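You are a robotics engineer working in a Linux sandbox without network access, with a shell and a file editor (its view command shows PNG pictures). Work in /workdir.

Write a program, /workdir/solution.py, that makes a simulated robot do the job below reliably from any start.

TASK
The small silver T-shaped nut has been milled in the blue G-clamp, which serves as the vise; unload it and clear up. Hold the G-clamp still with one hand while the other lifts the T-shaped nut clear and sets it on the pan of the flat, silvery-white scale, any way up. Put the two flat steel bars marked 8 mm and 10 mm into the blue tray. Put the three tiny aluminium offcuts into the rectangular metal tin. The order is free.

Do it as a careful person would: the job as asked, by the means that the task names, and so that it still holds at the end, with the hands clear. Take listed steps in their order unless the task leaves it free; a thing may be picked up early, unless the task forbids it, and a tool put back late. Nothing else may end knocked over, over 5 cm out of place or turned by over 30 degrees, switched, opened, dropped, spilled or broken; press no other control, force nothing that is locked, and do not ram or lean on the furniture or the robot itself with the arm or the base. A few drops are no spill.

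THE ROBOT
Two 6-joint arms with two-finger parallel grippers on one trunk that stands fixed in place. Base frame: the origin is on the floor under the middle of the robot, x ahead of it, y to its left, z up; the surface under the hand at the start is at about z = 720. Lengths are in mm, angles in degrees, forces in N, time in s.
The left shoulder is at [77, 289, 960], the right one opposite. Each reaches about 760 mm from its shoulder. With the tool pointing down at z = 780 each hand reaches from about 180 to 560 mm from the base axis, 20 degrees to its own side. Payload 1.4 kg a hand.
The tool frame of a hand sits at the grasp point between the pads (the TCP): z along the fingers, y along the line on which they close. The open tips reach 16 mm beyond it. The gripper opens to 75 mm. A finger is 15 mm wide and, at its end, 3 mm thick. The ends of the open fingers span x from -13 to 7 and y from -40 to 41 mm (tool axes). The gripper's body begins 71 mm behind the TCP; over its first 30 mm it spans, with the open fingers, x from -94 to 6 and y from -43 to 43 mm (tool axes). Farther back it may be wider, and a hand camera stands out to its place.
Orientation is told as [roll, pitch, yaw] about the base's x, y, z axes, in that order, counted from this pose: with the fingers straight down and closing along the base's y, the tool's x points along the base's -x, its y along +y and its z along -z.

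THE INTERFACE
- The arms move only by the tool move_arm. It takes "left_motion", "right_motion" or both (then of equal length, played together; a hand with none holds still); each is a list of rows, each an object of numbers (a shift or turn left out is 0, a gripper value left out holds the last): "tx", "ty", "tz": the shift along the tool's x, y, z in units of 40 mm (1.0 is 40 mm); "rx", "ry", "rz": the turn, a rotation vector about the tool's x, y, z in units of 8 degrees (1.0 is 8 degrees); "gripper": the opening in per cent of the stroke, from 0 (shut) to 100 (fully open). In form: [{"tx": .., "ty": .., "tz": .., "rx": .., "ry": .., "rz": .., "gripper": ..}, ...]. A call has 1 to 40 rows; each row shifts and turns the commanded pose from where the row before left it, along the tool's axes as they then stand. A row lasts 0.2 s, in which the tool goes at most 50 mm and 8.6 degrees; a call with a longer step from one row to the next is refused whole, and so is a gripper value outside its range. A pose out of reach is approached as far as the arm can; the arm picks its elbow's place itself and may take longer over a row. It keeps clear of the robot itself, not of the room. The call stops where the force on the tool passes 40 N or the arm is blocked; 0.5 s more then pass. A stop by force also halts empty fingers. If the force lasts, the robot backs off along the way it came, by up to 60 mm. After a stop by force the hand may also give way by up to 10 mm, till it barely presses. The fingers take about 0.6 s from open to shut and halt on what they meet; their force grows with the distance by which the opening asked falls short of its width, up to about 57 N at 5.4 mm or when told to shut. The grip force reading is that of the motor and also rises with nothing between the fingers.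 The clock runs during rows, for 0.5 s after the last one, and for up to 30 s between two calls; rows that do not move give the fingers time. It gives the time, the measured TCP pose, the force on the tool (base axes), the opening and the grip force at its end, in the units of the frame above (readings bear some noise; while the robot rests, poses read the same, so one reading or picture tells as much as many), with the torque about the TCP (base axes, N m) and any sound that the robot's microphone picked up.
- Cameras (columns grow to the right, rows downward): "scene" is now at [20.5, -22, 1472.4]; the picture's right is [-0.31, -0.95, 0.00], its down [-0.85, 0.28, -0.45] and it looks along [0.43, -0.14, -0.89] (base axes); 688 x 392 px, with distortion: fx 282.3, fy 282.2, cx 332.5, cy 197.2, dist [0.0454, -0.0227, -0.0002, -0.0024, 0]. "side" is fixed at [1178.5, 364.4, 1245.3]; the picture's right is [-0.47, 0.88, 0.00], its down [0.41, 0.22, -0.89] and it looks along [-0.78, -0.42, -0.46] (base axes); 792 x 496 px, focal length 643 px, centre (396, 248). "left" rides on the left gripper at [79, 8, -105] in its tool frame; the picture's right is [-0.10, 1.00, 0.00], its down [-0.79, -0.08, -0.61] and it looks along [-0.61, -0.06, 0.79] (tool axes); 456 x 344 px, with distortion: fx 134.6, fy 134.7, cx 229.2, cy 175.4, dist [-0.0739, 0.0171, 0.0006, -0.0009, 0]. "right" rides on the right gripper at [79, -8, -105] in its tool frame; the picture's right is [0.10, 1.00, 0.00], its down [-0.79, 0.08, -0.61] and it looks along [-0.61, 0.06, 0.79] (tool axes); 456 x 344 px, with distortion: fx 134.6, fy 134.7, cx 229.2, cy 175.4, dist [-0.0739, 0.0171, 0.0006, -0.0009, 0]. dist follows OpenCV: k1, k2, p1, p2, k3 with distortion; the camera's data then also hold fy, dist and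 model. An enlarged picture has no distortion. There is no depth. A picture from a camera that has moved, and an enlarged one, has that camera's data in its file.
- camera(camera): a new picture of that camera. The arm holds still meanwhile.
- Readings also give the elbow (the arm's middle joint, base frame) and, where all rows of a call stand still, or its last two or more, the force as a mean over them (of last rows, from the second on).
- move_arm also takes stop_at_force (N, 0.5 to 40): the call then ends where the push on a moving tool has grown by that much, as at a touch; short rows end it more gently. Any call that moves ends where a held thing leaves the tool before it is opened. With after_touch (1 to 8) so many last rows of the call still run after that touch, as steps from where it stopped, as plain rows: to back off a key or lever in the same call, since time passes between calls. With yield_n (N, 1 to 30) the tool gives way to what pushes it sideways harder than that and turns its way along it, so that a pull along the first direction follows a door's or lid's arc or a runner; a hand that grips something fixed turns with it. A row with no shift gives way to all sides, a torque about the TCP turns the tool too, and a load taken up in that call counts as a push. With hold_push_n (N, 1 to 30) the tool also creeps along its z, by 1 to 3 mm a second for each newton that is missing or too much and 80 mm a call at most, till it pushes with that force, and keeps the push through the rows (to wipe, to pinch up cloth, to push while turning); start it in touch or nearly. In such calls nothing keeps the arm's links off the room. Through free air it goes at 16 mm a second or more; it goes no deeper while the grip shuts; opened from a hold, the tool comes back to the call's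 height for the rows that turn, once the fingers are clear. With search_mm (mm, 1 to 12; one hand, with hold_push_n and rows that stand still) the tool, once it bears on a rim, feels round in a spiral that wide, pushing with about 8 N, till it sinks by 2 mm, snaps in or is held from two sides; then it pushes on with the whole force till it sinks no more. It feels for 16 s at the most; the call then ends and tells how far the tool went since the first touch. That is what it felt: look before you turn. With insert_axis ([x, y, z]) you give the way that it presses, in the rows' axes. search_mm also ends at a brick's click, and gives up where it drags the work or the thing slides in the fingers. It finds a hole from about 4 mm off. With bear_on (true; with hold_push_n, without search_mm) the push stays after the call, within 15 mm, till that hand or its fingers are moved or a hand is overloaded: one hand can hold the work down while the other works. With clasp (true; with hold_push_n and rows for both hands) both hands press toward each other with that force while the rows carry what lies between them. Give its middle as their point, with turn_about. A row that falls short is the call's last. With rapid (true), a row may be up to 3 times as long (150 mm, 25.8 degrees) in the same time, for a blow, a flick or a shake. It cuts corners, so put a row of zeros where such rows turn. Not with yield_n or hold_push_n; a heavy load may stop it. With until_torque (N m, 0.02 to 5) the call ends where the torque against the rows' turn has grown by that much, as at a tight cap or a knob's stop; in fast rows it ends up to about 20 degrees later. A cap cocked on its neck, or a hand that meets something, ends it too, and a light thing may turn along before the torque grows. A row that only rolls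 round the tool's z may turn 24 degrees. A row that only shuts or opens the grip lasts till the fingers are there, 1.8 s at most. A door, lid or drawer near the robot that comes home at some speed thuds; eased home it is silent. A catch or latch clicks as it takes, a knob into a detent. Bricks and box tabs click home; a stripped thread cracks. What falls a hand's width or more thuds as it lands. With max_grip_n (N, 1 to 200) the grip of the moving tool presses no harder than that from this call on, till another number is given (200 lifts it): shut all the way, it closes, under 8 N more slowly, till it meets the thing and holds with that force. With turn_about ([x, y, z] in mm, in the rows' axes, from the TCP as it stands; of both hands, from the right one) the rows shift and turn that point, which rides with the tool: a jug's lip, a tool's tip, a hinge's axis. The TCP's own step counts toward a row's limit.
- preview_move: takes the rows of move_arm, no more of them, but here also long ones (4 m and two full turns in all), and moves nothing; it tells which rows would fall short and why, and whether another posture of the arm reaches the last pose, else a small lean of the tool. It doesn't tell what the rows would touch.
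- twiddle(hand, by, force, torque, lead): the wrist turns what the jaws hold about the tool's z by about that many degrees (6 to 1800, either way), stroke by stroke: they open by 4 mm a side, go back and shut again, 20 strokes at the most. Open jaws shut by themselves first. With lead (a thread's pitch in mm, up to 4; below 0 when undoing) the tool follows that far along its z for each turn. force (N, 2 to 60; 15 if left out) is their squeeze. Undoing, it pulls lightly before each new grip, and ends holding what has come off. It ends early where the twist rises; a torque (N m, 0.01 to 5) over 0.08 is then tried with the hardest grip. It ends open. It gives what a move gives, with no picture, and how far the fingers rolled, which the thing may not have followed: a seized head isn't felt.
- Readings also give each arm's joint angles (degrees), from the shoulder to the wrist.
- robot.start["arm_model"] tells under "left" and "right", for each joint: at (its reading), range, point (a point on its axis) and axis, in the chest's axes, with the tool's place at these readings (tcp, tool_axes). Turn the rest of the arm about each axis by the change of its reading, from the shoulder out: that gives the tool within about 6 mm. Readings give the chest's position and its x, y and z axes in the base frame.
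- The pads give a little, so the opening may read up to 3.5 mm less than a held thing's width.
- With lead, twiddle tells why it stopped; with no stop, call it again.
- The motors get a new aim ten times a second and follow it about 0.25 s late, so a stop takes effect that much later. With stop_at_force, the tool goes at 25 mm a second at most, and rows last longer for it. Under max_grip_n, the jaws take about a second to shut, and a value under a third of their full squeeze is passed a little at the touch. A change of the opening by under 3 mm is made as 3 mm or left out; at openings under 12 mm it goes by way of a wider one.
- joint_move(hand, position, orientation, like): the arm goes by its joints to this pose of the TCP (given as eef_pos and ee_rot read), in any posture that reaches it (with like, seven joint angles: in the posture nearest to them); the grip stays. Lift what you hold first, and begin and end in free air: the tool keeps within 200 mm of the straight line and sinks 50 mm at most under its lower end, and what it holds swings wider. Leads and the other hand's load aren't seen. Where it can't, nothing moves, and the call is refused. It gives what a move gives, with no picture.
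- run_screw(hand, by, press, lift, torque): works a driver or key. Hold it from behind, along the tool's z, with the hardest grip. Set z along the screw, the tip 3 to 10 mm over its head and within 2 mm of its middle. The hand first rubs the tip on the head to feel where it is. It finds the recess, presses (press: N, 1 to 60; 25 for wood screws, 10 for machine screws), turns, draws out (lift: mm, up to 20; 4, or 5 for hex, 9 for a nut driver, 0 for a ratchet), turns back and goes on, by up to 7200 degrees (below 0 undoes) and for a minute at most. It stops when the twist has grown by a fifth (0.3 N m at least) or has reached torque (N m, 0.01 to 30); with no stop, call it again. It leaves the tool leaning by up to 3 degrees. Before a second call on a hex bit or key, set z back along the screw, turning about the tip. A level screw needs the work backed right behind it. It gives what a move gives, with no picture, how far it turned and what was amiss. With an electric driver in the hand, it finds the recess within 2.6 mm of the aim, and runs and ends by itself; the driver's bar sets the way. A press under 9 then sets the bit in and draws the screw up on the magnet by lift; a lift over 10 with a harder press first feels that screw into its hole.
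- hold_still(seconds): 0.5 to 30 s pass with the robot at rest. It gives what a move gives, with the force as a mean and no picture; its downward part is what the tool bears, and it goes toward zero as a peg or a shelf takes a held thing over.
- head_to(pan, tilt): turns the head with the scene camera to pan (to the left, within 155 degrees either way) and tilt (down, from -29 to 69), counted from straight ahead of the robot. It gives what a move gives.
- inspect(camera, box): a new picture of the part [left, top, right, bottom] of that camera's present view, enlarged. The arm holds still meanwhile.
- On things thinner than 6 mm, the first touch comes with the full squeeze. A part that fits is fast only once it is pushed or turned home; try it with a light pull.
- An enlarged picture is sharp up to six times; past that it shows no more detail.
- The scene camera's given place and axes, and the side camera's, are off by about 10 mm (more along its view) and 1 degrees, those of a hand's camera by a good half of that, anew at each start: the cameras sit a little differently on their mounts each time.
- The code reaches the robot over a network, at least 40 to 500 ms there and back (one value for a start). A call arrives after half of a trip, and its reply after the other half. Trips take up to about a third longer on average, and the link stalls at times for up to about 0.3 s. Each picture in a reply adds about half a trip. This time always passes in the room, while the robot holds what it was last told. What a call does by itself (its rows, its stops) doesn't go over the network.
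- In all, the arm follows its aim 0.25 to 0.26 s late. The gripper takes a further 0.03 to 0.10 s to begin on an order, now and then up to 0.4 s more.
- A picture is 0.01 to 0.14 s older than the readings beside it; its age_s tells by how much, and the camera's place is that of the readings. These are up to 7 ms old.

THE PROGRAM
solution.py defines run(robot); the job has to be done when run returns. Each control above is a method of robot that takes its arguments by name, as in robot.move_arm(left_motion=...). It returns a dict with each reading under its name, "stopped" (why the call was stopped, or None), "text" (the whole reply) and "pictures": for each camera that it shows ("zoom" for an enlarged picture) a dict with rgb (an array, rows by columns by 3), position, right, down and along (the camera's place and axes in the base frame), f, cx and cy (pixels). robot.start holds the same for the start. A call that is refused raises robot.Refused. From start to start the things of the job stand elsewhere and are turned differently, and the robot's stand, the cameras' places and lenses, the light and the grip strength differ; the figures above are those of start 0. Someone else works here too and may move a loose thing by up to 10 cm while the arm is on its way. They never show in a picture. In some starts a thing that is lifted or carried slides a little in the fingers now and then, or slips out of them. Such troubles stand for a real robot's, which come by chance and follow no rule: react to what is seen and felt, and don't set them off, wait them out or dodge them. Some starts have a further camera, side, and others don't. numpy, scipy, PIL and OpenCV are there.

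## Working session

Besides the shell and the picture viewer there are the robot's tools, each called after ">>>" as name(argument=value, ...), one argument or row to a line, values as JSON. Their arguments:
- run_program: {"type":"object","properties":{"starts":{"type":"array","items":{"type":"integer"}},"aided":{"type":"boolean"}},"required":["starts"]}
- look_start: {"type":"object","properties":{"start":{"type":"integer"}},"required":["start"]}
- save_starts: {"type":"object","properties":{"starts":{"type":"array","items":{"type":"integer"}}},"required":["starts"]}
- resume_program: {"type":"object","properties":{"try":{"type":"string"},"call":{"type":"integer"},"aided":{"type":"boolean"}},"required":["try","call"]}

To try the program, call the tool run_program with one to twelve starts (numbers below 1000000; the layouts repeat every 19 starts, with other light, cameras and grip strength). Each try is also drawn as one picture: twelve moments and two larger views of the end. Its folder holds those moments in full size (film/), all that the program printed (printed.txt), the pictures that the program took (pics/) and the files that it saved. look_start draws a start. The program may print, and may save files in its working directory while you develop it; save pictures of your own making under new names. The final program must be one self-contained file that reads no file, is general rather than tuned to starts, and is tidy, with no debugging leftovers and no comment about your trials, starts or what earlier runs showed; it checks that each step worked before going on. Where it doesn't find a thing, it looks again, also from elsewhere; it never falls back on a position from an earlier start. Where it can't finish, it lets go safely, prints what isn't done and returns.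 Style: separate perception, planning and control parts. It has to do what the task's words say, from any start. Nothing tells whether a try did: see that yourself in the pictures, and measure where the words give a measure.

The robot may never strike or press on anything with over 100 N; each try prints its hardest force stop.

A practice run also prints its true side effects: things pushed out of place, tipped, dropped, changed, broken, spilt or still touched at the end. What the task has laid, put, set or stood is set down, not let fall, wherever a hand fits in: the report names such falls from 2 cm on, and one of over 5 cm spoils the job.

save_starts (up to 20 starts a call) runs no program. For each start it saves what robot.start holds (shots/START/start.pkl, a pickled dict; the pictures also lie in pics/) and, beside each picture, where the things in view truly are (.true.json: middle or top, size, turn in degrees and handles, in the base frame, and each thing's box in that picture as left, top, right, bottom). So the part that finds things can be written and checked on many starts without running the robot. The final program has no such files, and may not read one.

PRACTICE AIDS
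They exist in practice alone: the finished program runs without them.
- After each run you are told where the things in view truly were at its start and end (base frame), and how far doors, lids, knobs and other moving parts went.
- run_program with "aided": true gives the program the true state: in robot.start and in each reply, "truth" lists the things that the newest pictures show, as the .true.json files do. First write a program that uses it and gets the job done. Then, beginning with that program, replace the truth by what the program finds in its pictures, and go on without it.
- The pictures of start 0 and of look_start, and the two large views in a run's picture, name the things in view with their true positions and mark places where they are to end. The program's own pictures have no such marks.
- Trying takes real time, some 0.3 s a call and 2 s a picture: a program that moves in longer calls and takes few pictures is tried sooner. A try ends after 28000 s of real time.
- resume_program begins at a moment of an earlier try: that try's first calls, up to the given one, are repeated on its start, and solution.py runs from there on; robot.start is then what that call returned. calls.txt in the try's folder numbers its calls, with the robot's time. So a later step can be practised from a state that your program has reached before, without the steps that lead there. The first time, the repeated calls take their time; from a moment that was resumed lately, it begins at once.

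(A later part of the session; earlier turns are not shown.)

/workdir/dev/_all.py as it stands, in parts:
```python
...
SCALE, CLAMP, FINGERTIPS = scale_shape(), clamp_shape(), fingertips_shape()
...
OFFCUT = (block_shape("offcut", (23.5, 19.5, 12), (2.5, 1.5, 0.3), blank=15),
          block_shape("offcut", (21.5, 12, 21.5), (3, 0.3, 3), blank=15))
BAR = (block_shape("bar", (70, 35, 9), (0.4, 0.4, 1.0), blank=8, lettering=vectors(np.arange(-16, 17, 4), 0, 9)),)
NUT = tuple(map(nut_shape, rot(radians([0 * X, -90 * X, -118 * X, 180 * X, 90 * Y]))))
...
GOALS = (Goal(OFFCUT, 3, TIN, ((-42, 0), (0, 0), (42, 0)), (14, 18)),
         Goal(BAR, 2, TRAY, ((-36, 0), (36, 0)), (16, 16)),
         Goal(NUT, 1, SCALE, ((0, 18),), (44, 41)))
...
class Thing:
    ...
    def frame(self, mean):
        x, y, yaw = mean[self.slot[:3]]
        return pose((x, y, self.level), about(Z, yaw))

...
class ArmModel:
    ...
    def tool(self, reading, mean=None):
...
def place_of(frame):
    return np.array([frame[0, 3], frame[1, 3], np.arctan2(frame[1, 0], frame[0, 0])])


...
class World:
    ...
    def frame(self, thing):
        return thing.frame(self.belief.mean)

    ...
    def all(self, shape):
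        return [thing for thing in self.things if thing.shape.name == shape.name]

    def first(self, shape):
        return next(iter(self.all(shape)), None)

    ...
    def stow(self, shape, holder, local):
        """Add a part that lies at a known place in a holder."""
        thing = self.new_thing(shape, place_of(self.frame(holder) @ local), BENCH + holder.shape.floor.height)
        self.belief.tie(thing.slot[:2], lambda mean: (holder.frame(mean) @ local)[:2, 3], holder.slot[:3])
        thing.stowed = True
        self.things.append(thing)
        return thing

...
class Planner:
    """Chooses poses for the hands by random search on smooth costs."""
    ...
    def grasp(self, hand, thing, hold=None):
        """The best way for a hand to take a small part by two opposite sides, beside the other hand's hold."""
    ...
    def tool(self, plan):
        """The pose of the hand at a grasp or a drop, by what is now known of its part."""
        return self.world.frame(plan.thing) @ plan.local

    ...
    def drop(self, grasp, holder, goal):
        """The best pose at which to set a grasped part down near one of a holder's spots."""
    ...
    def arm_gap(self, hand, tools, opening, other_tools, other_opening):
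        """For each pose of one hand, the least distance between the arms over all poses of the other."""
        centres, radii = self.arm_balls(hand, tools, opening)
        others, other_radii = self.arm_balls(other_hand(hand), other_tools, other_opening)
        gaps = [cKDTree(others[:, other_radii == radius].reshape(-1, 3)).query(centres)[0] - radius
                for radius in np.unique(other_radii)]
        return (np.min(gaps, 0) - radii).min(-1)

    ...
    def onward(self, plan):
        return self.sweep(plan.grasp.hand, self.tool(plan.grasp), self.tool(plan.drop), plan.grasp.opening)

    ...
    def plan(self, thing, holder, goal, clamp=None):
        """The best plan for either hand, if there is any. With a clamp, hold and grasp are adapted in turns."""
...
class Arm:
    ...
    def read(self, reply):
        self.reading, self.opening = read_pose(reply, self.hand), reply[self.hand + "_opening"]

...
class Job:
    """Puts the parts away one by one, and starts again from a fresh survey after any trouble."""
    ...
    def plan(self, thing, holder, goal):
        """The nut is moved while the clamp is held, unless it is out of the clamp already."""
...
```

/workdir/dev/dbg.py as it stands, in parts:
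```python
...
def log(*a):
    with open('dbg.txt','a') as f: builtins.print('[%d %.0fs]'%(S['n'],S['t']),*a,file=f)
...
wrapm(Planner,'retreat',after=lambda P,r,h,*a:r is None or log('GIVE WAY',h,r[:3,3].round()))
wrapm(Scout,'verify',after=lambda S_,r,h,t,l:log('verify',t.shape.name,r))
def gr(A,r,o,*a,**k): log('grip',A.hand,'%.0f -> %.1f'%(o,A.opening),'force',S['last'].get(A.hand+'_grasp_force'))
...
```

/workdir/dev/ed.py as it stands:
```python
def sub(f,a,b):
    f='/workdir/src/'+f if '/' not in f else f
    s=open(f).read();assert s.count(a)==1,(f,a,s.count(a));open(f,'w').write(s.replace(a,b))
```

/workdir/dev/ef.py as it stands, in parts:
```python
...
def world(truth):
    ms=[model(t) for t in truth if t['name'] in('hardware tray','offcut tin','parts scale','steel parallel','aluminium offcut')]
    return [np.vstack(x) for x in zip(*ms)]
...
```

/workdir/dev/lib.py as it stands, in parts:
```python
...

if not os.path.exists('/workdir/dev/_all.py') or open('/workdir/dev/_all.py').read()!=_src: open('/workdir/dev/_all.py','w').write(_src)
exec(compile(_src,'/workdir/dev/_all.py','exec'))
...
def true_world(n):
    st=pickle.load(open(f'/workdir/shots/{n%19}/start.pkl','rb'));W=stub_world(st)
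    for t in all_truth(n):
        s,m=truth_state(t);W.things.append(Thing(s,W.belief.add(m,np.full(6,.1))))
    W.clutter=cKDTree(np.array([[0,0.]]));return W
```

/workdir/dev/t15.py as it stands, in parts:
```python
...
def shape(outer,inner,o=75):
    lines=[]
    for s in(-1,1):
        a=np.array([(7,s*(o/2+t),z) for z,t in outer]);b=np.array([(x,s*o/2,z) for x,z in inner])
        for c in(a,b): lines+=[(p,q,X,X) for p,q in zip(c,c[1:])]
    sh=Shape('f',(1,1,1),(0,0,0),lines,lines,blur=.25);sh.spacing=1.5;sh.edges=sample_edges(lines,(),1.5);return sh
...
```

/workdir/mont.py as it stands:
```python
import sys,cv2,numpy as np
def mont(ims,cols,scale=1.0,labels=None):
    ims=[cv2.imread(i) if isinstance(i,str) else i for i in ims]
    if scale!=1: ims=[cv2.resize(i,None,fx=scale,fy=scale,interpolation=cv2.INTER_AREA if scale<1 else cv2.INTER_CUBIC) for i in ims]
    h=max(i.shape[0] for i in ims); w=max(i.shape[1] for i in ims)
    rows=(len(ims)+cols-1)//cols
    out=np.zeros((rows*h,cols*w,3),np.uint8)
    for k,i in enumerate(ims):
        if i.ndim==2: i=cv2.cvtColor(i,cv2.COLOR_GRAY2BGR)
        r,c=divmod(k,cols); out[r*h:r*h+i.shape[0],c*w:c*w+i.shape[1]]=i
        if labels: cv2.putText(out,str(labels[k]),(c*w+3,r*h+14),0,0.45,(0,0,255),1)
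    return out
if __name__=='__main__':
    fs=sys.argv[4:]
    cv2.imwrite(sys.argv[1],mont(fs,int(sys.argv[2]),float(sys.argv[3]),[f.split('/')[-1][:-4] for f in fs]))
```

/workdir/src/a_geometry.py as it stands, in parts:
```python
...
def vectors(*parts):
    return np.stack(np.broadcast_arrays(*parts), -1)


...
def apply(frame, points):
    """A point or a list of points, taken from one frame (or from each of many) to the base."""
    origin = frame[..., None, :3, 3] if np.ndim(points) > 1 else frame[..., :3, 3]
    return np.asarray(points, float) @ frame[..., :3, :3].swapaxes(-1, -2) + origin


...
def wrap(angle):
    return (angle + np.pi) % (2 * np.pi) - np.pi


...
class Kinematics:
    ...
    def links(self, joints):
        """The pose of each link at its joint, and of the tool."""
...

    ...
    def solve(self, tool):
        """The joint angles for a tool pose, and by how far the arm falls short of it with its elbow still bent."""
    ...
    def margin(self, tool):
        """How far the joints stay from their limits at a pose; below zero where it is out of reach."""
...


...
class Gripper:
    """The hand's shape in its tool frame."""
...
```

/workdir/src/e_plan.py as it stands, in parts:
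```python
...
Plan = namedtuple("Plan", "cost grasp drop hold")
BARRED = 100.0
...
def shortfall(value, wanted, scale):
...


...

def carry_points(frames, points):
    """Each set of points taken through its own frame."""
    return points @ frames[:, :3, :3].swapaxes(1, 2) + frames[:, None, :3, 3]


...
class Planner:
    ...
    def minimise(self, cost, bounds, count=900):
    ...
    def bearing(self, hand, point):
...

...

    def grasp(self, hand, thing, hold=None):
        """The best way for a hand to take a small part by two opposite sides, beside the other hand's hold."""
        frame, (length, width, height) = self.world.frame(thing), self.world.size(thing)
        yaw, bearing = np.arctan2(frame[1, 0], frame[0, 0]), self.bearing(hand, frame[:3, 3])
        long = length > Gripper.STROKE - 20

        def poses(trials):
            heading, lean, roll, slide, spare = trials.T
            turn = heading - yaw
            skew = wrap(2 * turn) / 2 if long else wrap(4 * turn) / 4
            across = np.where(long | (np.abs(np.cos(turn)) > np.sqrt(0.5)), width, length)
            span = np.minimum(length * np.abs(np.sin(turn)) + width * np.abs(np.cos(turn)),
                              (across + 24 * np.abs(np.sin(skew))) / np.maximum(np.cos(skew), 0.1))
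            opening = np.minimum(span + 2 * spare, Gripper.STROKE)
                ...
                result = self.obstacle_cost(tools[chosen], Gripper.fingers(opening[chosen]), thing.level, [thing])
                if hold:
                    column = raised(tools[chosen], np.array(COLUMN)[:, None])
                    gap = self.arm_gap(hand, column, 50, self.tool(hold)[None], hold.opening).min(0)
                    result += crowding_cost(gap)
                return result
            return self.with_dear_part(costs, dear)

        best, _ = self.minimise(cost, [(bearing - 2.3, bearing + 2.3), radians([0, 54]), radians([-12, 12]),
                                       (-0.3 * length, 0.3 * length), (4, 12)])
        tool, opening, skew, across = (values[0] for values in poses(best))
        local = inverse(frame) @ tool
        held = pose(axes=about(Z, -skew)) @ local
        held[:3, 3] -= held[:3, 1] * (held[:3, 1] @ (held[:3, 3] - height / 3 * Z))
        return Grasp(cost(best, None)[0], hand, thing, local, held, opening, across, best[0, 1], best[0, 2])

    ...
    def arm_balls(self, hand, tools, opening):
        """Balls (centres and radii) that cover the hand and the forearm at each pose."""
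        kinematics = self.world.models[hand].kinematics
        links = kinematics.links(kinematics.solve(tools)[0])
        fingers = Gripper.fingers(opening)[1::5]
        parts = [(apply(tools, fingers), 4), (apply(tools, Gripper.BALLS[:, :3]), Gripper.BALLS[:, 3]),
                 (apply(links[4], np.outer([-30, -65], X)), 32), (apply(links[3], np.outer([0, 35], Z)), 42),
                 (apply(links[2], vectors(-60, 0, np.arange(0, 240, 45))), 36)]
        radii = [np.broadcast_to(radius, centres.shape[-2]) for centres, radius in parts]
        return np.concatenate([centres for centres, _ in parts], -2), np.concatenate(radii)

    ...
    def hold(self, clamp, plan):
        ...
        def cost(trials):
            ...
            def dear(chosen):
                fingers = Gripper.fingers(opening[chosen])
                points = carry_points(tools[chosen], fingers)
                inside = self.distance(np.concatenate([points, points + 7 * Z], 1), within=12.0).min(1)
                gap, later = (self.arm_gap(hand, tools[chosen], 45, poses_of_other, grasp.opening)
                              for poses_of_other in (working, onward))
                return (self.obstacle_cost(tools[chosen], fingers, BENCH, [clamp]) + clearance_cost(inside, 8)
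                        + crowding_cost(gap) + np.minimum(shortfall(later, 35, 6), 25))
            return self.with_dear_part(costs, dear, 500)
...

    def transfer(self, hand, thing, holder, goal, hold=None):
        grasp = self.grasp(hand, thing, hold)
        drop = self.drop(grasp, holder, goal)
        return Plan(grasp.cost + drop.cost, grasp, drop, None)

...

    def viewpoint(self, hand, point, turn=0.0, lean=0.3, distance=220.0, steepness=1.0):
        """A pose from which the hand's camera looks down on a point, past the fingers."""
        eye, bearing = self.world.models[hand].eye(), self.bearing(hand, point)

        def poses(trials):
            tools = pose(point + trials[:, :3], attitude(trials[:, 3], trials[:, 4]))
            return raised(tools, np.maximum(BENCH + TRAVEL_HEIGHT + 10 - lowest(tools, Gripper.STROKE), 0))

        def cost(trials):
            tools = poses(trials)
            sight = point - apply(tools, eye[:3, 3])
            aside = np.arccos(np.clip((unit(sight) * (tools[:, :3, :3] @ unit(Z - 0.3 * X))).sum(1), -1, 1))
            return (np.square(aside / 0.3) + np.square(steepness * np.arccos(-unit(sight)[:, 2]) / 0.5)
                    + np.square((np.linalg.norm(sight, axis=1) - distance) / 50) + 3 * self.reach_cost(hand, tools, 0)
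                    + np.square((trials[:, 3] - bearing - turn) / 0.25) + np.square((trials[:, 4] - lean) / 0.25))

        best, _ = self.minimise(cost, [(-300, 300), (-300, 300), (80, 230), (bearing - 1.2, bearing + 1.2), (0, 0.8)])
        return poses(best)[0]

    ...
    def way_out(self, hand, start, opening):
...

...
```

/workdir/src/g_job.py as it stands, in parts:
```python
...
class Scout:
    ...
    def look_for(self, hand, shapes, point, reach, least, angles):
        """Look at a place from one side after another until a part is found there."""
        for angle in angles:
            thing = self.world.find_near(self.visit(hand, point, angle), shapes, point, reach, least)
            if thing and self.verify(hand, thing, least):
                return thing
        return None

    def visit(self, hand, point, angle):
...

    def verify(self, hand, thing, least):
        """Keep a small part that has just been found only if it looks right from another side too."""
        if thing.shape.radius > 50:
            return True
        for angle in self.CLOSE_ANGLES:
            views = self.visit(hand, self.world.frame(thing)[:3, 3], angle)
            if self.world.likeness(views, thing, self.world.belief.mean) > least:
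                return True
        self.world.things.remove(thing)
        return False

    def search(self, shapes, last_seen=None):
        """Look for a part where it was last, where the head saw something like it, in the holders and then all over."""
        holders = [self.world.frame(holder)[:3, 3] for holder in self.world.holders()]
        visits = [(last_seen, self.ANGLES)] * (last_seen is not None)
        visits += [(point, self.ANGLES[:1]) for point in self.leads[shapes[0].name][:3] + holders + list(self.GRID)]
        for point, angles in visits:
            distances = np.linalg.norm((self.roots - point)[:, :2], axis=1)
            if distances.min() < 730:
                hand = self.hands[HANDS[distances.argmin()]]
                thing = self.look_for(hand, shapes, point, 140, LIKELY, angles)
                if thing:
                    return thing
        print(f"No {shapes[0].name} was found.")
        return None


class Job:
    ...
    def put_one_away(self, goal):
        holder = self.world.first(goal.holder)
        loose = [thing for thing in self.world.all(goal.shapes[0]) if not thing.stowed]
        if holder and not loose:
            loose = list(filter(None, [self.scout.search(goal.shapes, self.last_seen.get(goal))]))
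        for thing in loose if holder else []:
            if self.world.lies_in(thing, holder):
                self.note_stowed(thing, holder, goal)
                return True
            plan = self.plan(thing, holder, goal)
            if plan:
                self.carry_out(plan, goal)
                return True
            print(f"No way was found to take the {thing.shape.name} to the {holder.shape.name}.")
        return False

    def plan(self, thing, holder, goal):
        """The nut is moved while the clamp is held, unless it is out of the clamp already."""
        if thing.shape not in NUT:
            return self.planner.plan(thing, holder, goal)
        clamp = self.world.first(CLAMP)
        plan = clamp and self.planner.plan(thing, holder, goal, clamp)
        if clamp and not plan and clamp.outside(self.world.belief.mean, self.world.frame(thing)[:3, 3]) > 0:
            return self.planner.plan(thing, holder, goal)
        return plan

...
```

```bash
cd /workdir; cat > dev/p10.py <<'E'
from lib import *
n=int(sys.argv[1]);W=true_world(n);P=Planner(W);J=Job.__new__(Job);J.world=W;J.planner=P
for t in W.things: print(t.shape.name,W.belief.mean[t.slot[:3]])
p=J.plan(W.first(NUT[0]),W.first(SCALE),GOALS[2]);h=p.hold;T=P.tool(h)[None]
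on=P.onward(p);g=P.arm_gap(p.grasp.hand,on,p.grasp.opening,T,45)
for o,x in zip(on,g): print(o[:3,3].round(),x.round())
E
python3 dev/p10.py 12; grep -n "offcut" runs/019_start2010/dbg.txt | head -8; grep -n "TAKE\|SET\|park" runs/017_start12/dbg.txt | tail -12
```

```text
clamp [527.   251.     0.79]
nut [573.   279.     0.79]
scale [746.   -25.     0.79]
bar [401.   124.    -1.17]
tray [580.    71.     0.79]
bar [689.  146.   -2.3]
offcut [556.   573.    -0.94]
tin [245.   517.     0.61]
offcut [293.  343.   -1.4]
offcut [275.   298.     0.44]
[567. 277. 742.] 26.0
[567. 277. 765.] 26.0
[567. 277. 789.] 31.0
[567. 277. 813.] 39.0
[578. 264. 813.] 28.0
[589. 251. 813.] 18.0
[599. 237. 813.] 9.0
[608. 223. 813.] 2.0
[617. 208. 813.] -7.0
[625. 193. 813.] -14.0
[632. 177. 813.] -18.0
[640. 162. 813.] -21.0
[645. 146. 813.] -29.0
[651. 129. 813.] -31.0
[655. 113. 813.] -27.0
[659.  96. 813.] -20.0
[662.  79. 813.] -13.0
[665.  62. 812.] -3.0
[666.  45. 812.] -0.0
[667.  28. 812.] 3.0
[667.  10. 812.] 5.0
[666.  -7. 811.] 9.0
[666.  -7. 786.] -8.0
13:[24 21s] admit scene offcut want 3 cands 0.97 0.94 0.32 0.30 0.25 0.20 -> [669. 228.](4.7 -8.6 2°) [513. 122.](2.1 -6.8 -1°)
15:[27 45s] observe right scale 0.93/287(-2.9 3.4 1°) tray 0.98/259(-2.1 2.3 0°) clamp 0.74/210(-2.7 2.9 0°) nut 0.63/111(-3.0 4.0 0°) bar 0.80/97(-2.9 3.5 0°) offcut 0.90/19(-5.2 5.2 3°) offcut 0.90/26(-3.8 3.8 -0°)
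17:[30 52s] observe right scale 0.88/96(-1.0 4.0 1°) tray 0.96/279(-0.9 3.1 1°) clamp 0.75/216(-1.9 3.8 0°) tin 0.74/51(-4.6 4.9 -0°) nut 0.90/34(-2.0 5.1 1°) bar 0.71/29(-2.8 3.4 0°) bar 0.87/155(-1.6 4.5 0°) offcut 0.82/13(-3.1 4.8 0°)
19:[33 59s] observe right scale 0.55/79(0.6 4.9 1°) tray 0.92/260(0.5 4.1 1°) clamp 0.67/337(-0.9 4.7 0°) nut 0.66/69(-1.0 6.2 1°) bar 0.64/114(-2.2 4.1 0°) bar 0.90/123(-0.3 5.7 0°) offcut 0.98/14(-3.9 7.7 3°) offcut 0.92/66(-2.4 5.8 0°)
23:[38 76s] observe left scale 0.98/32 tray 0.96/103(-3.2 3.4 1°) clamp 0.69/233(-4.5 4.1 0°) tin 0.82/109(-8.0 4.9 0°) nut 0.63/5(-4.7 5.5 1°) bar 0.95/177(-5.7 3.6 0°) offcut 0.87/75(-6.0 5.2 0°)
25:[41 82s] observe left clamp 0.60/101(-4.7 4.2 0°) tin 0.94/252(-8.3 5.0 0°) nut 0.50/29(-4.9 5.7 1°) bar 0.94/77(-6.0 3.7 1°) bar 0.56/25(-4.2 5.1 0°) offcut 0.63/28(-6.3 5.3 0°)
27:[44 89s] observe left scale 0.78/208(-2.6 4.4 1°) tray 0.96/282(-2.9 3.5 1°) clamp 0.75/368(-4.2 4.2 0°) nut 0.68/78(-4.5 5.6 1°) bar 0.70/74(-5.5 3.7 1°) bar 0.96/112(-3.7 5.2 0°) offcut 0.70/25(-7.4 7.2 3°) offcut 0.93/79(-5.9 5.3 1°)
28:[44 89s] TAKE offcut left c0.2 l27 r0 s0 m7 o46 w23
70:[86 150s] TAKE offcut left c0.0 l15 r0 s0 m16 o44 w21
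80:[96 169s] SET tin c0.4 [-39.  -2.   6.]
91:[106 184s] TAKE bar left c8.4 l49 r-6 s-11 m13 o57 w34
101:[116 205s] SET tray c0.0 [-35.   2.   5.]
112:[126 219s] TAKE bar left c0.3 l7 r0 s0 m57 o56 w34
122:[136 237s] SET tray c5.6 [30.  7. 10.]
133:[146 251s]  park left
135:[149 279s] TAKE clamp right c14.5 l43 r18 s1 m15 o33 w11
144:[159 299s] TAKE nut left c8.0 l25 r-6 s-23 m58 o49 w21
155:[170 319s]  park right
157:[173 331s] SET scale c4.3 [-21.  56.  26.]
172:[187 350s]  park left
```

```bash
cd /workdir; cat > dev/p10.py <<'E'
from lib import *
n=int(sys.argv[1]);W=true_world(n);P=Planner(W);J=Job.__new__(Job);J.world=W;J.planner=P
for goal in GOALS:
    H=W.first(goal.holder)
    for t in W.all(goal.shapes[0]):
        p=J.plan(t,H,goal)
        if p.hold: break
        W.things.remove(t);W.stow(t.shape,H,p.drop.local@inverse(p.grasp.held))
h=p.hold;T=P.tool(h)[None]
print(T[0].round(2),degrees(W.models[h.hand].kinematics.solve(T[0])[0]))
on=P.onward(p);g=P.arm_gap(p.grasp.hand,on,p.grasp.opening,T,45)
for o,x in zip(on,g): print(o[:3,3].round(),x.round(),degrees(W.models[p.grasp.hand].kinematics.solve(o)[0]).round())
E
python3 dev/p10.py 12
```

```text
[[  0.07  -0.9    0.43 479.17]
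 [ -0.69   0.27   0.67 250.69]
 [ -0.72  -0.34  -0.6  743.35]
 [  0.     0.     0.     1.  ]] [ 53.68  82.76  37.76   6.71   2.94 -27.66]
[572. 274. 742.] 26.0 [ -7.  72.  44.  61.  26. -69.]
[572. 274. 765.] 28.0 [ -7.  70.  43.  65.  26. -69.]
[572. 274. 789.] 31.0 [ -7.  69.  40.  69.  26. -69.]
[572. 274. 813.] 40.0 [ -7.  68.  36.  73.  26. -69.]
[580. 258. 812.] 41.0 [ -8.  68.  36.  71.  24. -64.]
[588. 241. 812.] 45.0 [ -9.  69.  35.  68.  22. -58.]
[595. 225. 811.] 52.0 [-11.  69.  35.  65.  21. -53.]
[603. 208. 810.] 51.0 [-12.  69.  35.  62.  19. -48.]
[610. 192. 810.] 52.0 [-13.  70.  35.  58.  17. -43.]
[617. 175. 810.] 53.0 [-15.  70.  35.  55.  15. -37.]
[624. 158. 810.] 54.0 [-16.  70.  35.  52.  14. -32.]
[630. 141. 810.] 56.0 [-17.  70.  35.  49.  12. -27.]
[637. 124. 810.] 60.0 [-18.  70.  35.  45.  10. -21.]
[643. 106. 810.] 64.0 [-20.  71.  36.  41.   8. -16.]
[648.  88. 810.] 70.0 [-21.  71.  36.  37.   7. -11.]
[653.  70. 809.] 72.0 [-22.  71.  37.  33.   5.  -6.]
[658.  52. 810.] 76.0 [-23.  72.  37.  29.   3.  -0.]
[662.  33. 811.] 70.0 [-25.  72.  38.  25.   1.   5.]
[665.  14. 812.] 65.0 [-26.  73.  38.  21.  -0.  10.]
[668.  -5. 813.] 58.0 [-27.  73.  39.  17.  -2.  16.]
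[668.  -5. 788.] 44.0 [-27.  75.  40.  14.  -2.  16.]
```

```bash
cd /workdir; python3 - <<'E'
import sys;sys.path.insert(0,'/workdir/dev')
from ed import sub
sub('e_plan.py','np.minimum(shortfall(later, 35, 6), 25))','0.3 * np.maximum(35 - later, 0) + 15 * (later < 17))')
E
cat > dev/p10.py <<'E'
from lib import *
def desc(W,g):
    T=W.frame(g.thing)@g.local;K=W.models[g.hand].kinematics;y=g.local[:3,1];sk=degrees(wrap(4*np.arctan2(y[1],y[0]))/4)
    return '%s c%.1f l%d r%d s%d m%d'%(g.hand[0],g.cost,degrees(g.lean),degrees(g.roll),sk,degrees(K.margin(T)))
n=int(sys.argv[1]);W=true_world(n);P=Planner(W);J=Job.__new__(Job);J.world=W;J.planner=P
for t in list(W.things):
    if t.shape in OFFCUT+BAR: W.things.remove(t)
for seed in range(int(sys.argv[2]),int(sys.argv[3])):
    P.random=np.random.default_rng(seed);t0=time.time()
    p=J.plan(W.first(NUT[0]),W.first(SCALE),GOALS[2]);h=p.hold;T=P.tool(h)[None]
    print(desc(W,p.grasp),'d%.1f'%p.drop.cost,desc(W,h),h.local[:2,3].round(),P.arm_gap(h.hand,T,45,P.way_out(p.grasp.hand,P.tool(p.grasp),50),p.grasp.opening).round(),P.arm_gap(h.hand,T,45,P.onward(p),p.grasp.opening).round(),'%.0fs'%(time.time()-t0),flush=True)
E
(python3 dev/p10.py 12 0 6 > dev/o1.txt &); python3 dev/p10.py 12 6 12; sleep 5; cat dev/o1.txt
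```

```text
l c7.7 l28 r-5 s-23 m59 d4.4 r c43.7 l45 r18 s2 m21 [-72. -25.] [24.] [-23.] 22s
l c7.6 l27 r-5 s-23 m57 d4.9 r c43.7 l48 r20 s1 m26 [-71. -25.] [26.] [-23.] 22s
l c8.5 l27 r-5 s-25 m58 d4.5 r c42.1 l46 r18 s0 m23 [-70. -25.] [25.] [-22.] 19s
l c7.9 l29 r-5 s-24 m60 d4.1 r c43.7 l47 r18 s0 m25 [-71. -25.] [25.] [-22.] 20s
l c7.7 l28 r-5 s-24 m59 d4.3 r c43.2 l47 r18 s2 m24 [-71. -25.] [25.] [-23.] 20s
l c8.6 l32 r-5 s-25 m64 d4.0 r c42.8 l48 r19 s2 m26 [-70. -25.] [28.] [-25.] 20s
l c9.6 l28 r-5 s-27 m58 d4.3 r c40.7 l44 r16 s2 m17 [-71. -24.] [27.] [-24.] 22s
l c11.8 l33 r-5 s-29 m64 d3.4 r c38.9 l47 r12 s0 m26 [-71. -23.] [29.] [-23.] 20s
l c8.4 l26 r-4 s-25 m55 d5.4 r c42.6 l44 r19 s2 m18 [-72. -25.] [27.] [-23.] 19s
l c7.2 l27 r7 s18 m16 d4.4 r c16.5 l50 r-20 s29 m8 [-32.  35.] [24.] [24.] 20s
l c7.6 l26 r-3 s-24 m55 d5.0 r c43.9 l46 r20 s2 m22 [-70. -25.] [25.] [-23.] 20s
l c8.0 l26 r-5 s-24 m56 d4.7 r c42.8 l46 r19 s1 m23 [-73. -25.] [27.] [-23.] 20s
```

```bash
cd /workdir; python3 - <<'E'
import sys;sys.path.insert(0,'/workdir/dev')
from ed import sub
sub('e_plan.py','''    def grasp(self, hand, thing, hold=None):
''','''    def grasp(self, hand, thing, headings, hold=None):
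''')
sub('e_plan.py','''        yaw, bearing = np.arctan2(frame[1, 0], frame[0, 0]), self.bearing(hand, frame[:3, 3])
        long = length > Gripper.STROKE - 20
''','''        yaw, long = place_of(frame)[2], length > Gripper.STROKE - 20
''')
sub('e_plan.py','''        best, _ = self.minimise(cost, [(bearing - 2.3, bearing + 2.3), radians([0, 54]), radians([-12, 12]),
                                       (-0.3 * length, 0.3 * length), (4, 12)])
''','''        best, _ = self.minimise(cost, [headings, radians([0, 54]), radians([-12, 12]),
                                       (-0.3 * length, 0.3 * length), (4, 12)])
''')
s=open('/workdir/src/e_plan.py').read()
a=s.index('    def transfer(');b=s.index('    def viewpoint(')
s=s[:a]+'''    def transfer(self, hand, thing, headings, holder, goal, hold=None):
        grasp = self.grasp(hand, thing, headings, hold)
        drop = self.drop(grasp, holder, goal)
        return Plan(grasp.cost + drop.cost, grasp, drop, None)

    def plan(self, thing, holder, goal):
        """The best plan for either hand, if there is any."""
        middle = self.world.frame(thing)[:3, 3]
        return best_of(self.transfer(hand, thing, self.bearing(hand, middle) + [-2.3, 2.3], holder, goal) for hand in HANDS)

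    def plan_with_hold(self, thing, holder, goal, clamp):
        """Try each hand at each side of a part, adapting its grasp and the other hand's hold to each other in turns."""
        place, plans = place_of(self.world.frame(thing)), []
        sides = [(hand, side + radians([-45, 45])) for hand in HANDS for side in place[2] + radians([0, 90, 180, 270])]
        openings = [(self.transfer(hand, thing, headings, holder, goal), headings) for hand, headings in sides]
        for plan, headings in sorted(openings, key=lambda opening: opening[0].cost):
            for _ in range(3):
                if plan.cost < min([BARRED] + [earlier.cost - 4 for earlier in plans]):
                    hold = self.hold(clamp, plan)
                    plans.append(plan._replace(cost=plan.cost + hold.cost, hold=hold))
                    plan = self.transfer(plan.grasp.hand, thing, headings, holder, goal, hold)
        return best_of(plans)

'''+s[b:]
s=s.replace('''def carry_points(''','''def best_of(plans):
    return min((plan for plan in plans if plan.cost < BARRED), key=lambda plan: plan.cost, default=None)


def carry_points(''')
s=s.replace("self.bearing(hand, middle) + [-2.3, 2.3]","self.bearing(hand, middle) + radians([-132, 132])")
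open('/workdir/src/e_plan.py','w').write(s)
sub('g_job.py','self.planner.plan(thing, holder, goal, clamp)','self.planner.plan_with_hold(thing, holder, goal, clamp)')
E
(python3 dev/p10.py 12 0 5 > dev/o1.txt &); python3 dev/p10.py 9 0 3;python3 dev/p10.py 0 0 3; sleep 5; cat dev/o1.txt
```

```text
r c6.6 l32 r11 s5 m10 d0.0 l c17.0 l50 r-20 s11 m53 [-24.  41.] [22.] [22.] 32s
r c6.6 l32 r10 s13 m10 d0.0 l c17.0 l50 r-19 s9 m52 [-24.  41.] [22.] [22.] 34s
r c6.8 l32 r12 s8 m11 d0.0 l c15.3 l49 r19 s-9 m34 [-39.  25.] [24.] [24.] 41s
r c2.9 l22 r7 s2 m14 d0.0 l c12.9 l47 r20 s-32 m17 [-32.  35.] [26.] [26.] 25s
r c2.7 l22 r7 s3 m13 d0.0 l c13.5 l47 r20 s-31 m18 [-33.  35.] [26.] [26.] 24s
r c2.9 l22 r8 s3 m13 d0.0 l c13.1 l46 r20 s-31 m18 [-32.  35.] [26.] [26.] 22s
l c12.7 l16 r1 s25 m5 d8.3 r c6.6 l51 r-5 s-1 m34 [-80. -20.] [30.] [30.] 32s
l c12.4 l15 r0 s25 m5 d9.1 r c8.8 l51 r-3 s0 m34 [-76. -21.] [28.] [22.] 37s
l c11.4 l14 r0 s23 m4 d9.3 r c13.7 l51 r-10 s-4 m34 [-81. -19.] [25.] [22.] 40s
l c13.0 l14 r1 s25 m5 d8.6 r c9.1 l51 r-8 s-1 m35 [-80. -20.] [28.] [26.] 41s
```

```bash
cd /workdir; python3 - <<'E'
import sys;sys.path.insert(0,'/workdir/dev')
from ed import sub
sub('e_plan.py','''                 (apply(links[2], vectors(-60, 0, np.arange(0, 240, 45))), 36)]
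''','''                 (apply(links[2], vectors(-60, 0, np.arange(0, 240, 45))), 36), (apply(links[1], np.outer([200, 264], Z)), 42)]
''')
sub('e_plan.py','cover the hand and the forearm at each pose','cover the hand and the arm up to its elbow at each pose')
sub('g_job.py','''        if holder and not loose:
''','''        if self.failures[goal] > 2:
            loose = [thing for thing in loose if self.scout.verify(thing, LIKELY)]
        if holder and not loose:
''')
sub('g_job.py','''    def verify(self, hand, thing, least):
        """Keep a small part that has just been found only if it looks right from another side too."""
        if thing.shape.radius > 50:
            return True
        for angle in self.CLOSE_ANGLES:
            views = self.visit(hand, self.world.frame(thing)[:3, 3], angle)
''','''    def nearest_hand(self, point):
        return self.hands[HANDS[np.linalg.norm((self.roots - point)[:, :2], axis=1).argmin()]]

    def verify(self, thing, least, hand=None):
        """Keep a small part in the world only if it looks right from close by and from another side too."""
        point = self.world.frame(thing)[:3, 3]
        for angle in self.CLOSE_ANGLES:
            views = self.visit(hand or self.nearest_hand(point), point, angle)
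''')
sub('g_job.py','if thing and self.verify(hand, thing, least):','if thing and (thing.shape.radius > 50 or self.verify(thing, least, hand)):')
sub('g_job.py','''            distances = np.linalg.norm((self.roots - point)[:, :2], axis=1)
            if distances.min() < 730:
                hand = self.hands[HANDS[distances.argmin()]]
''','''            hand = self.nearest_hand(point)
            if np.linalg.norm((hand.arm.kinematics.root - point)[:2]) < 730:
''')
sub('/workdir/dev/dbg.py',"lambda S_,r,h,t,l:log('verify',t.shape.name,r)","lambda S_,r,t,*a:log('verify',t.shape.name,r)")
E
python3 -c "
import sys;sys.path.insert(0,'dev');import dbg"; cat solution.py
```

```text
import sys
sys.path.insert(0, '/workdir/dev')
import dbg


def run(robot):
    dbg.main(robot)
```

>>> run_program(
  starts=[2026,2032,2029,2023,2014,2016],
  aided=true,
)

```text
start 2026: the program ran to its end; ended at 694 s after 384 calls; force stops 1, the hardest at 40 N; side effects: none; picture: runs/020_start2026/film.png
truly, at the start (base frame, mm): g clamp middle [527.0, 251.0, 733.0], turned 45.0 degrees; t-slot nut middle [573.0, 279.0, 729.0], turned -45.0 degrees; parts scale pan top [733.0, -12.0, 738.0], turned 45.0 degrees; steel parallel middle [401.0, 124.0, 725.0], turned -67.0 degrees; hardware tray middle [580.0, 71.0, 735.0], turned 45.0 degrees; steel parallel middle [689.0, 146.0, 724.0], turned -132.0 degrees; aluminium offcut middle [556.0, 573.0, 726.0], turned -54.0 degrees; offcut tin middle [245.0, 517.0, 745.0], turned 35.0 degrees; aluminium offcut middle [293.0, 343.0, 726.0], turned -80.0 degrees; aluminium offcut middle [275.0, 298.0, 726.0], turned -65.0 degrees; ball-nose milling tool middle [475.0, 692.0, 750.0], turned 53.0 degrees
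truly, at the end (base frame, mm): g clamp middle [527.0, 252.0, 733.0], turned 45.0 degrees; t-slot nut middle [686.0, -23.0, 747.0], turned 51.0 degrees; parts scale pan top [741.0, -23.0, 738.0], turned 41.0 degrees; steel parallel middle [564.0, 49.0, 729.0], turned -140.0 degrees; hardware tray middle [580.0, 69.0, 735.0], turned 45.0 degrees; steel parallel middle [733.0, 98.0, 724.0], turned -143.0 degrees; aluminium offcut middle [245.0, 515.0, 730.0], turned -6.0 degrees; offcut tin middle [245.0, 517.0, 745.0], turned 35.0 degrees; aluminium offcut middle [276.0, 538.0, 730.0], turned 35.0 degrees; aluminium offcut middle [212.0, 496.0, 730.0], turned 14.0 degrees; aluminium test block middle [148.0, 884.0, 740.0], turned -40.0 degrees
truly, parts that move: parts scale tare button slides from 0 (shut) to 2 (open) mm: -0 at the start, -0 to -0 on the way, -0 at the end
Setback: the left arm stopped in row 3 (left hand): the force on the tool passed its limit at 40 N (the readings are from after the stop); the commanded pose is now the measured one.
Setback: the left hand missed the bar.
Setback: the left hand missed the bar.
No bar was found.
Setback: the left arm fell short.
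No way was found to take the bar to the tray.
Done: 3 x offcut to the tin.
NOT DONE: 1 x bar to the tray.
Done: 1 x nut to the scale.

start 2032: the program ran to its end; ended at 393 s after 210 calls; force stops 0; side effects: none; picture: runs/020_start2032/film.png
truly, at the start (base frame, mm): g clamp middle [450.0, -100.0, 733.0], turned 0.0 degrees; t-slot nut middle [502.0, -113.0, 729.0], turned -90.0 degrees; parts scale pan top [410.0, -432.0, 738.0], turned 0.0 degrees; steel parallel middle [338.0, 16.0, 725.0], turned -145.0 degrees; hardware tray middle [339.0, -246.0, 735.0], turned 92.0 degrees; steel parallel middle [466.0, -234.0, 724.0], turned 73.0 degrees; aluminium offcut middle [637.0, 129.0, 726.0], turned 12.0 degrees; offcut tin middle [339.0, 256.0, 745.0], turned -155.0 degrees; aluminium offcut middle [463.0, 12.0, 726.0], turned 73.0 degrees; aluminium offcut middle [509.0, 96.0, 726.0], turned 24.0 degrees; parts scale middle [410.0, -450.0, 729.0], turned 0.0 degrees; spanner middle [610.0, -200.0, 725.0], turned -78.0 degrees; parts scale tare button middle [465.0, -536.0, 739.0], slid to -0.0 (shut 0.0, open 2.0)
truly, at the end (base frame, mm): g clamp middle [449.0, -100.0, 733.0], turned 0.0 degrees; t-slot nut middle [407.0, -431.0, 747.0], turned -114.0 degrees; parts scale pan top [410.0, -432.0, 738.0], turned 0.0 degrees; steel parallel middle [340.0, -281.0, 729.0], turned -173.0 degrees; hardware tray middle [339.0, -246.0, 735.0], turned 92.0 degrees; steel parallel middle [342.0, -209.0, 728.0], turned 6.0 degrees; aluminium offcut middle [373.0, 271.0, 730.0], turned 18.0 degrees; offcut tin middle [339.0, 256.0, 745.0], turned -155.0 degrees; aluminium offcut middle [340.0, 256.0, 730.0], turned 177.0 degrees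; aluminium offcut middle [304.0, 238.0, 730.0], turned 22.0 degrees
truly, parts that move: parts scale tare button slides from 0 (shut) to 2 (open) mm: -0 at the start, -0 to -0 on the way, -0 at the end
Setback: the bar is not where it was.
Done: 3 x offcut to the tin.
Done: 2 x bar to the tray.
Done: 1 x nut to the scale.

start 2029: the program ran to its end; ended at 362 s after 206 calls; force stops 0; side effects: none; picture: runs/020_start2029/film.png
truly, at the start (base frame, mm): g clamp middle [500.0, 26.0, 733.0], turned 0.0 degrees; t-slot nut middle [552.0, 13.0, 729.0], turned -90.0 degrees; parts scale pan top [460.0, -306.0, 738.0], turned 0.0 degrees; steel parallel middle [353.0, 140.0, 725.0], turned -80.0 degrees; hardware tray middle [410.0, -139.0, 735.0], turned 0.0 degrees; steel parallel middle [555.0, -80.0, 724.0], turned -42.0 degrees; aluminium offcut middle [664.0, 237.0, 726.0], turned 101.0 degrees; offcut tin middle [364.0, 321.0, 745.0], turned 66.0 degrees; aluminium offcut middle [511.0, 129.0, 726.0], turned 77.0 degrees; aluminium offcut middle [552.0, 128.0, 726.0], turned 43.0 degrees; parts scale middle [460.0, -324.0, 729.0], turned 0.0 degrees; spanner middle [660.0, -74.0, 725.0], turned -78.0 degrees; parts scale tare button middle [515.0, -410.0, 739.0], slid to -0.0 (shut 0.0, open 2.0)
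truly, at the end (base frame, mm): g clamp middle [502.0, 25.0, 733.0], turned 0.0 degrees; t-slot nut middle [456.0, -306.0, 747.0], turned -93.0 degrees; parts scale pan top [460.0, -306.0, 738.0], turned 0.0 degrees; steel parallel middle [376.0, -137.0, 729.0], turned -58.0 degrees; hardware tray middle [410.0, -139.0, 735.0], turned 0.0 degrees; steel parallel middle [443.0, -139.0, 728.0], turned -61.0 degrees; aluminium offcut middle [367.0, 320.0, 730.0], turned 87.0 degrees; offcut tin middle [364.0, 321.0, 745.0], turned 66.0 degrees; aluminium offcut middle [347.0, 285.0, 730.0], turned 153.0 degrees; aluminium offcut middle [382.0, 358.0, 730.0], turned 152.0 degrees
truly, parts that move: parts scale tare button slides from 0 (shut) to 2 (open) mm: -0 at the start, -0 to -0 on the way, -0 at the end
Setback: the offcut is not where it was.
Done: 3 x offcut to the tin.
Done: 2 x bar to the tray.
Done: 1 x nut to the scale.

start 2023: the program ran to its end; ended at 426 s after 187 calls; force stops 0; side effects: none; picture: runs/020_start2023/film.png
truly, at the start (base frame, mm): g clamp middle [550.0, 30.0, 733.0], turned 0.0 degrees; t-slot nut middle [602.0, 17.0, 729.0], turned -90.0 degrees; parts scale pan top [510.0, -302.0, 738.0], turned 0.0 degrees; steel parallel middle [432.0, 117.0, 725.0], turned -179.0 degrees; hardware tray middle [455.0, -111.0, 735.0], turned -168.0 degrees; steel parallel middle [612.0, -150.0, 724.0], turned -89.0 degrees; aluminium offcut middle [614.0, 298.0, 726.0], turned -151.0 degrees; offcut tin middle [502.0, 363.0, 745.0], turned 89.0 degrees; aluminium offcut middle [492.0, 242.0, 726.0], turned -164.0 degrees; aluminium offcut middle [396.0, 169.0, 726.0], turned -56.0 degrees
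truly, at the end (base frame, mm): g clamp middle [551.0, 30.0, 733.0], turned 0.0 degrees; t-slot nut middle [509.0, -300.0, 747.0], turned -100.0 degrees; parts scale pan top [510.0, -302.0, 738.0], turned 0.0 degrees; steel parallel middle [421.0, -119.0, 729.0], turned 126.0 degrees; hardware tray middle [455.0, -111.0, 735.0], turned -168.0 degrees; steel parallel middle [493.0, -97.0, 728.0], turned -103.0 degrees; aluminium offcut middle [503.0, 401.0, 730.0], turned -108.0 degrees; offcut tin middle [502.0, 363.0, 745.0], turned 89.0 degrees; aluminium offcut middle [507.0, 321.0, 730.0], turned -12.0 degrees; aluminium offcut middle [502.0, 366.0, 730.0], turned 5.0 degrees
truly, parts that move: parts scale tare button slides from 0 (shut) to 2 (open) mm: -0 at the start, -0 to -0 on the way, -0 at the end
Done: 3 x offcut to the tin.
Done: 2 x bar to the tray.
Done: 1 x nut to the scale.

start 2014: the program ran to its end; ended at 376 s after 186 calls; force stops 0; side effects: none; picture: runs/020_start2014/film.png
truly, at the start (base frame, mm): g clamp middle [550.0, -82.0, 733.0], turned 0.0 degrees; t-slot nut middle [602.0, -95.0, 729.0], turned -90.0 degrees; parts scale pan top [510.0, -414.0, 738.0], turned 0.0 degrees; steel parallel middle [402.0, 53.0, 725.0], turned -115.0 degrees; hardware tray middle [460.0, -247.0, 735.0], turned 0.0 degrees; steel parallel middle [597.0, -236.0, 724.0], turned -91.0 degrees; aluminium offcut middle [643.0, 269.0, 726.0], turned -75.0 degrees; offcut tin middle [539.0, 296.0, 745.0], turned 100.0 degrees; aluminium offcut middle [547.0, 82.0, 726.0], turned -79.0 degrees; aluminium offcut middle [591.0, 15.0, 726.0], turned 165.0 degrees; parts scale middle [510.0, -432.0, 729.0], turned 0.0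 degrees
truly, at the end (base frame, mm): g clamp middle [549.0, -82.0, 733.0], turned 0.0 degrees; t-slot nut middle [512.0, -412.0, 747.0], turned -104.0 degrees; parts scale pan top [510.0, -414.0, 738.0], turned 0.0 degrees; steel parallel middle [498.0, -248.0, 729.0], turned -93.0 degrees; hardware tray middle [460.0, -247.0, 735.0], turned 0.0 degrees; steel parallel middle [428.0, -246.0, 728.0], turned -177.0 degrees; aluminium offcut middle [540.0, 298.0, 730.0], turned -95.0 degrees; offcut tin middle [539.0, 296.0, 745.0], turned 100.0 degrees; aluminium offcut middle [529.0, 335.0, 730.0], turned -166.0 degrees; aluminium offcut middle [545.0, 261.0, 730.0], turned 122.0 degrees
truly, parts that move: parts scale tare button slides from 0 (shut) to 2 (open) mm: -0 at the start, -0 to -0 on the way, -0 at the end
Done: 3 x offcut to the tin.
Done: 2 x bar to the tray.
Done: 1 x nut to the scale.

start 2016: the program ran to its end; ended at 387 s after 190 calls; force stops 0; side effects: none; picture: runs/020_start2016/film.png
truly, at the start (base frame, mm): g clamp middle [500.0, -148.0, 733.0], turned 0.0 degrees; t-slot nut middle [552.0, -161.0, 729.0], turned -90.0 degrees; parts scale pan top [460.0, -480.0, 738.0], turned 0.0 degrees; steel parallel middle [430.0, -47.0, 725.0], turned -30.0 degrees; hardware tray middle [410.0, -313.0, 735.0], turned 0.0 degrees; steel parallel middle [558.0, -319.0, 724.0], turned 130.0 degrees; aluminium offcut middle [693.0, 31.0, 726.0], turned 94.0 degrees; offcut tin middle [437.0, 270.0, 745.0], turned -36.0 degrees; aluminium offcut middle [540.0, 62.0, 726.0], turned -20.0 degrees; aluminium offcut middle [346.0, 9.0, 726.0], turned -171.0 degrees; parts scale middle [460.0, -498.0, 729.0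], turned 0.0 degrees; spanner middle [660.0, -248.0, 725.0], turned -78.0 degrees; parts scale tare button middle [515.0, -584.0, 739.0], slid to -0.0 (shut 0.0, open 2.0)
truly, at the end (base frame, mm): g clamp middle [500.0, -150.0, 733.0], turned 0.0 degrees; t-slot nut middle [465.0, -481.0, 747.0], turned -119.0 degrees; parts scale pan top [460.0, -480.0, 738.0], turned 0.0 degrees; steel parallel middle [441.0, -315.0, 729.0], turned 0.0 degrees; hardware tray middle [410.0, -313.0, 735.0], turned 0.0 degrees; steel parallel middle [371.0, -313.0, 728.0], turned -92.0 degrees; aluminium offcut middle [470.0, 248.0, 730.0], turned 83.0 degrees; offcut tin middle [437.0, 270.0, 745.0], turned -36.0 degrees; aluminium offcut middle [405.0, 294.0, 730.0], turned -32.0 degrees; aluminium offcut middle [443.0, 271.0, 730.0], turned 157.0 degrees
truly, parts that move: parts scale tare button slides from 0 (shut) to 2 (open) mm: -0 at the start, -0 to -0 on the way, -0 at the end
Done: 3 x offcut to the tin.
Done: 2 x bar to the tray.
Done: 1 x nut to the scale.
```

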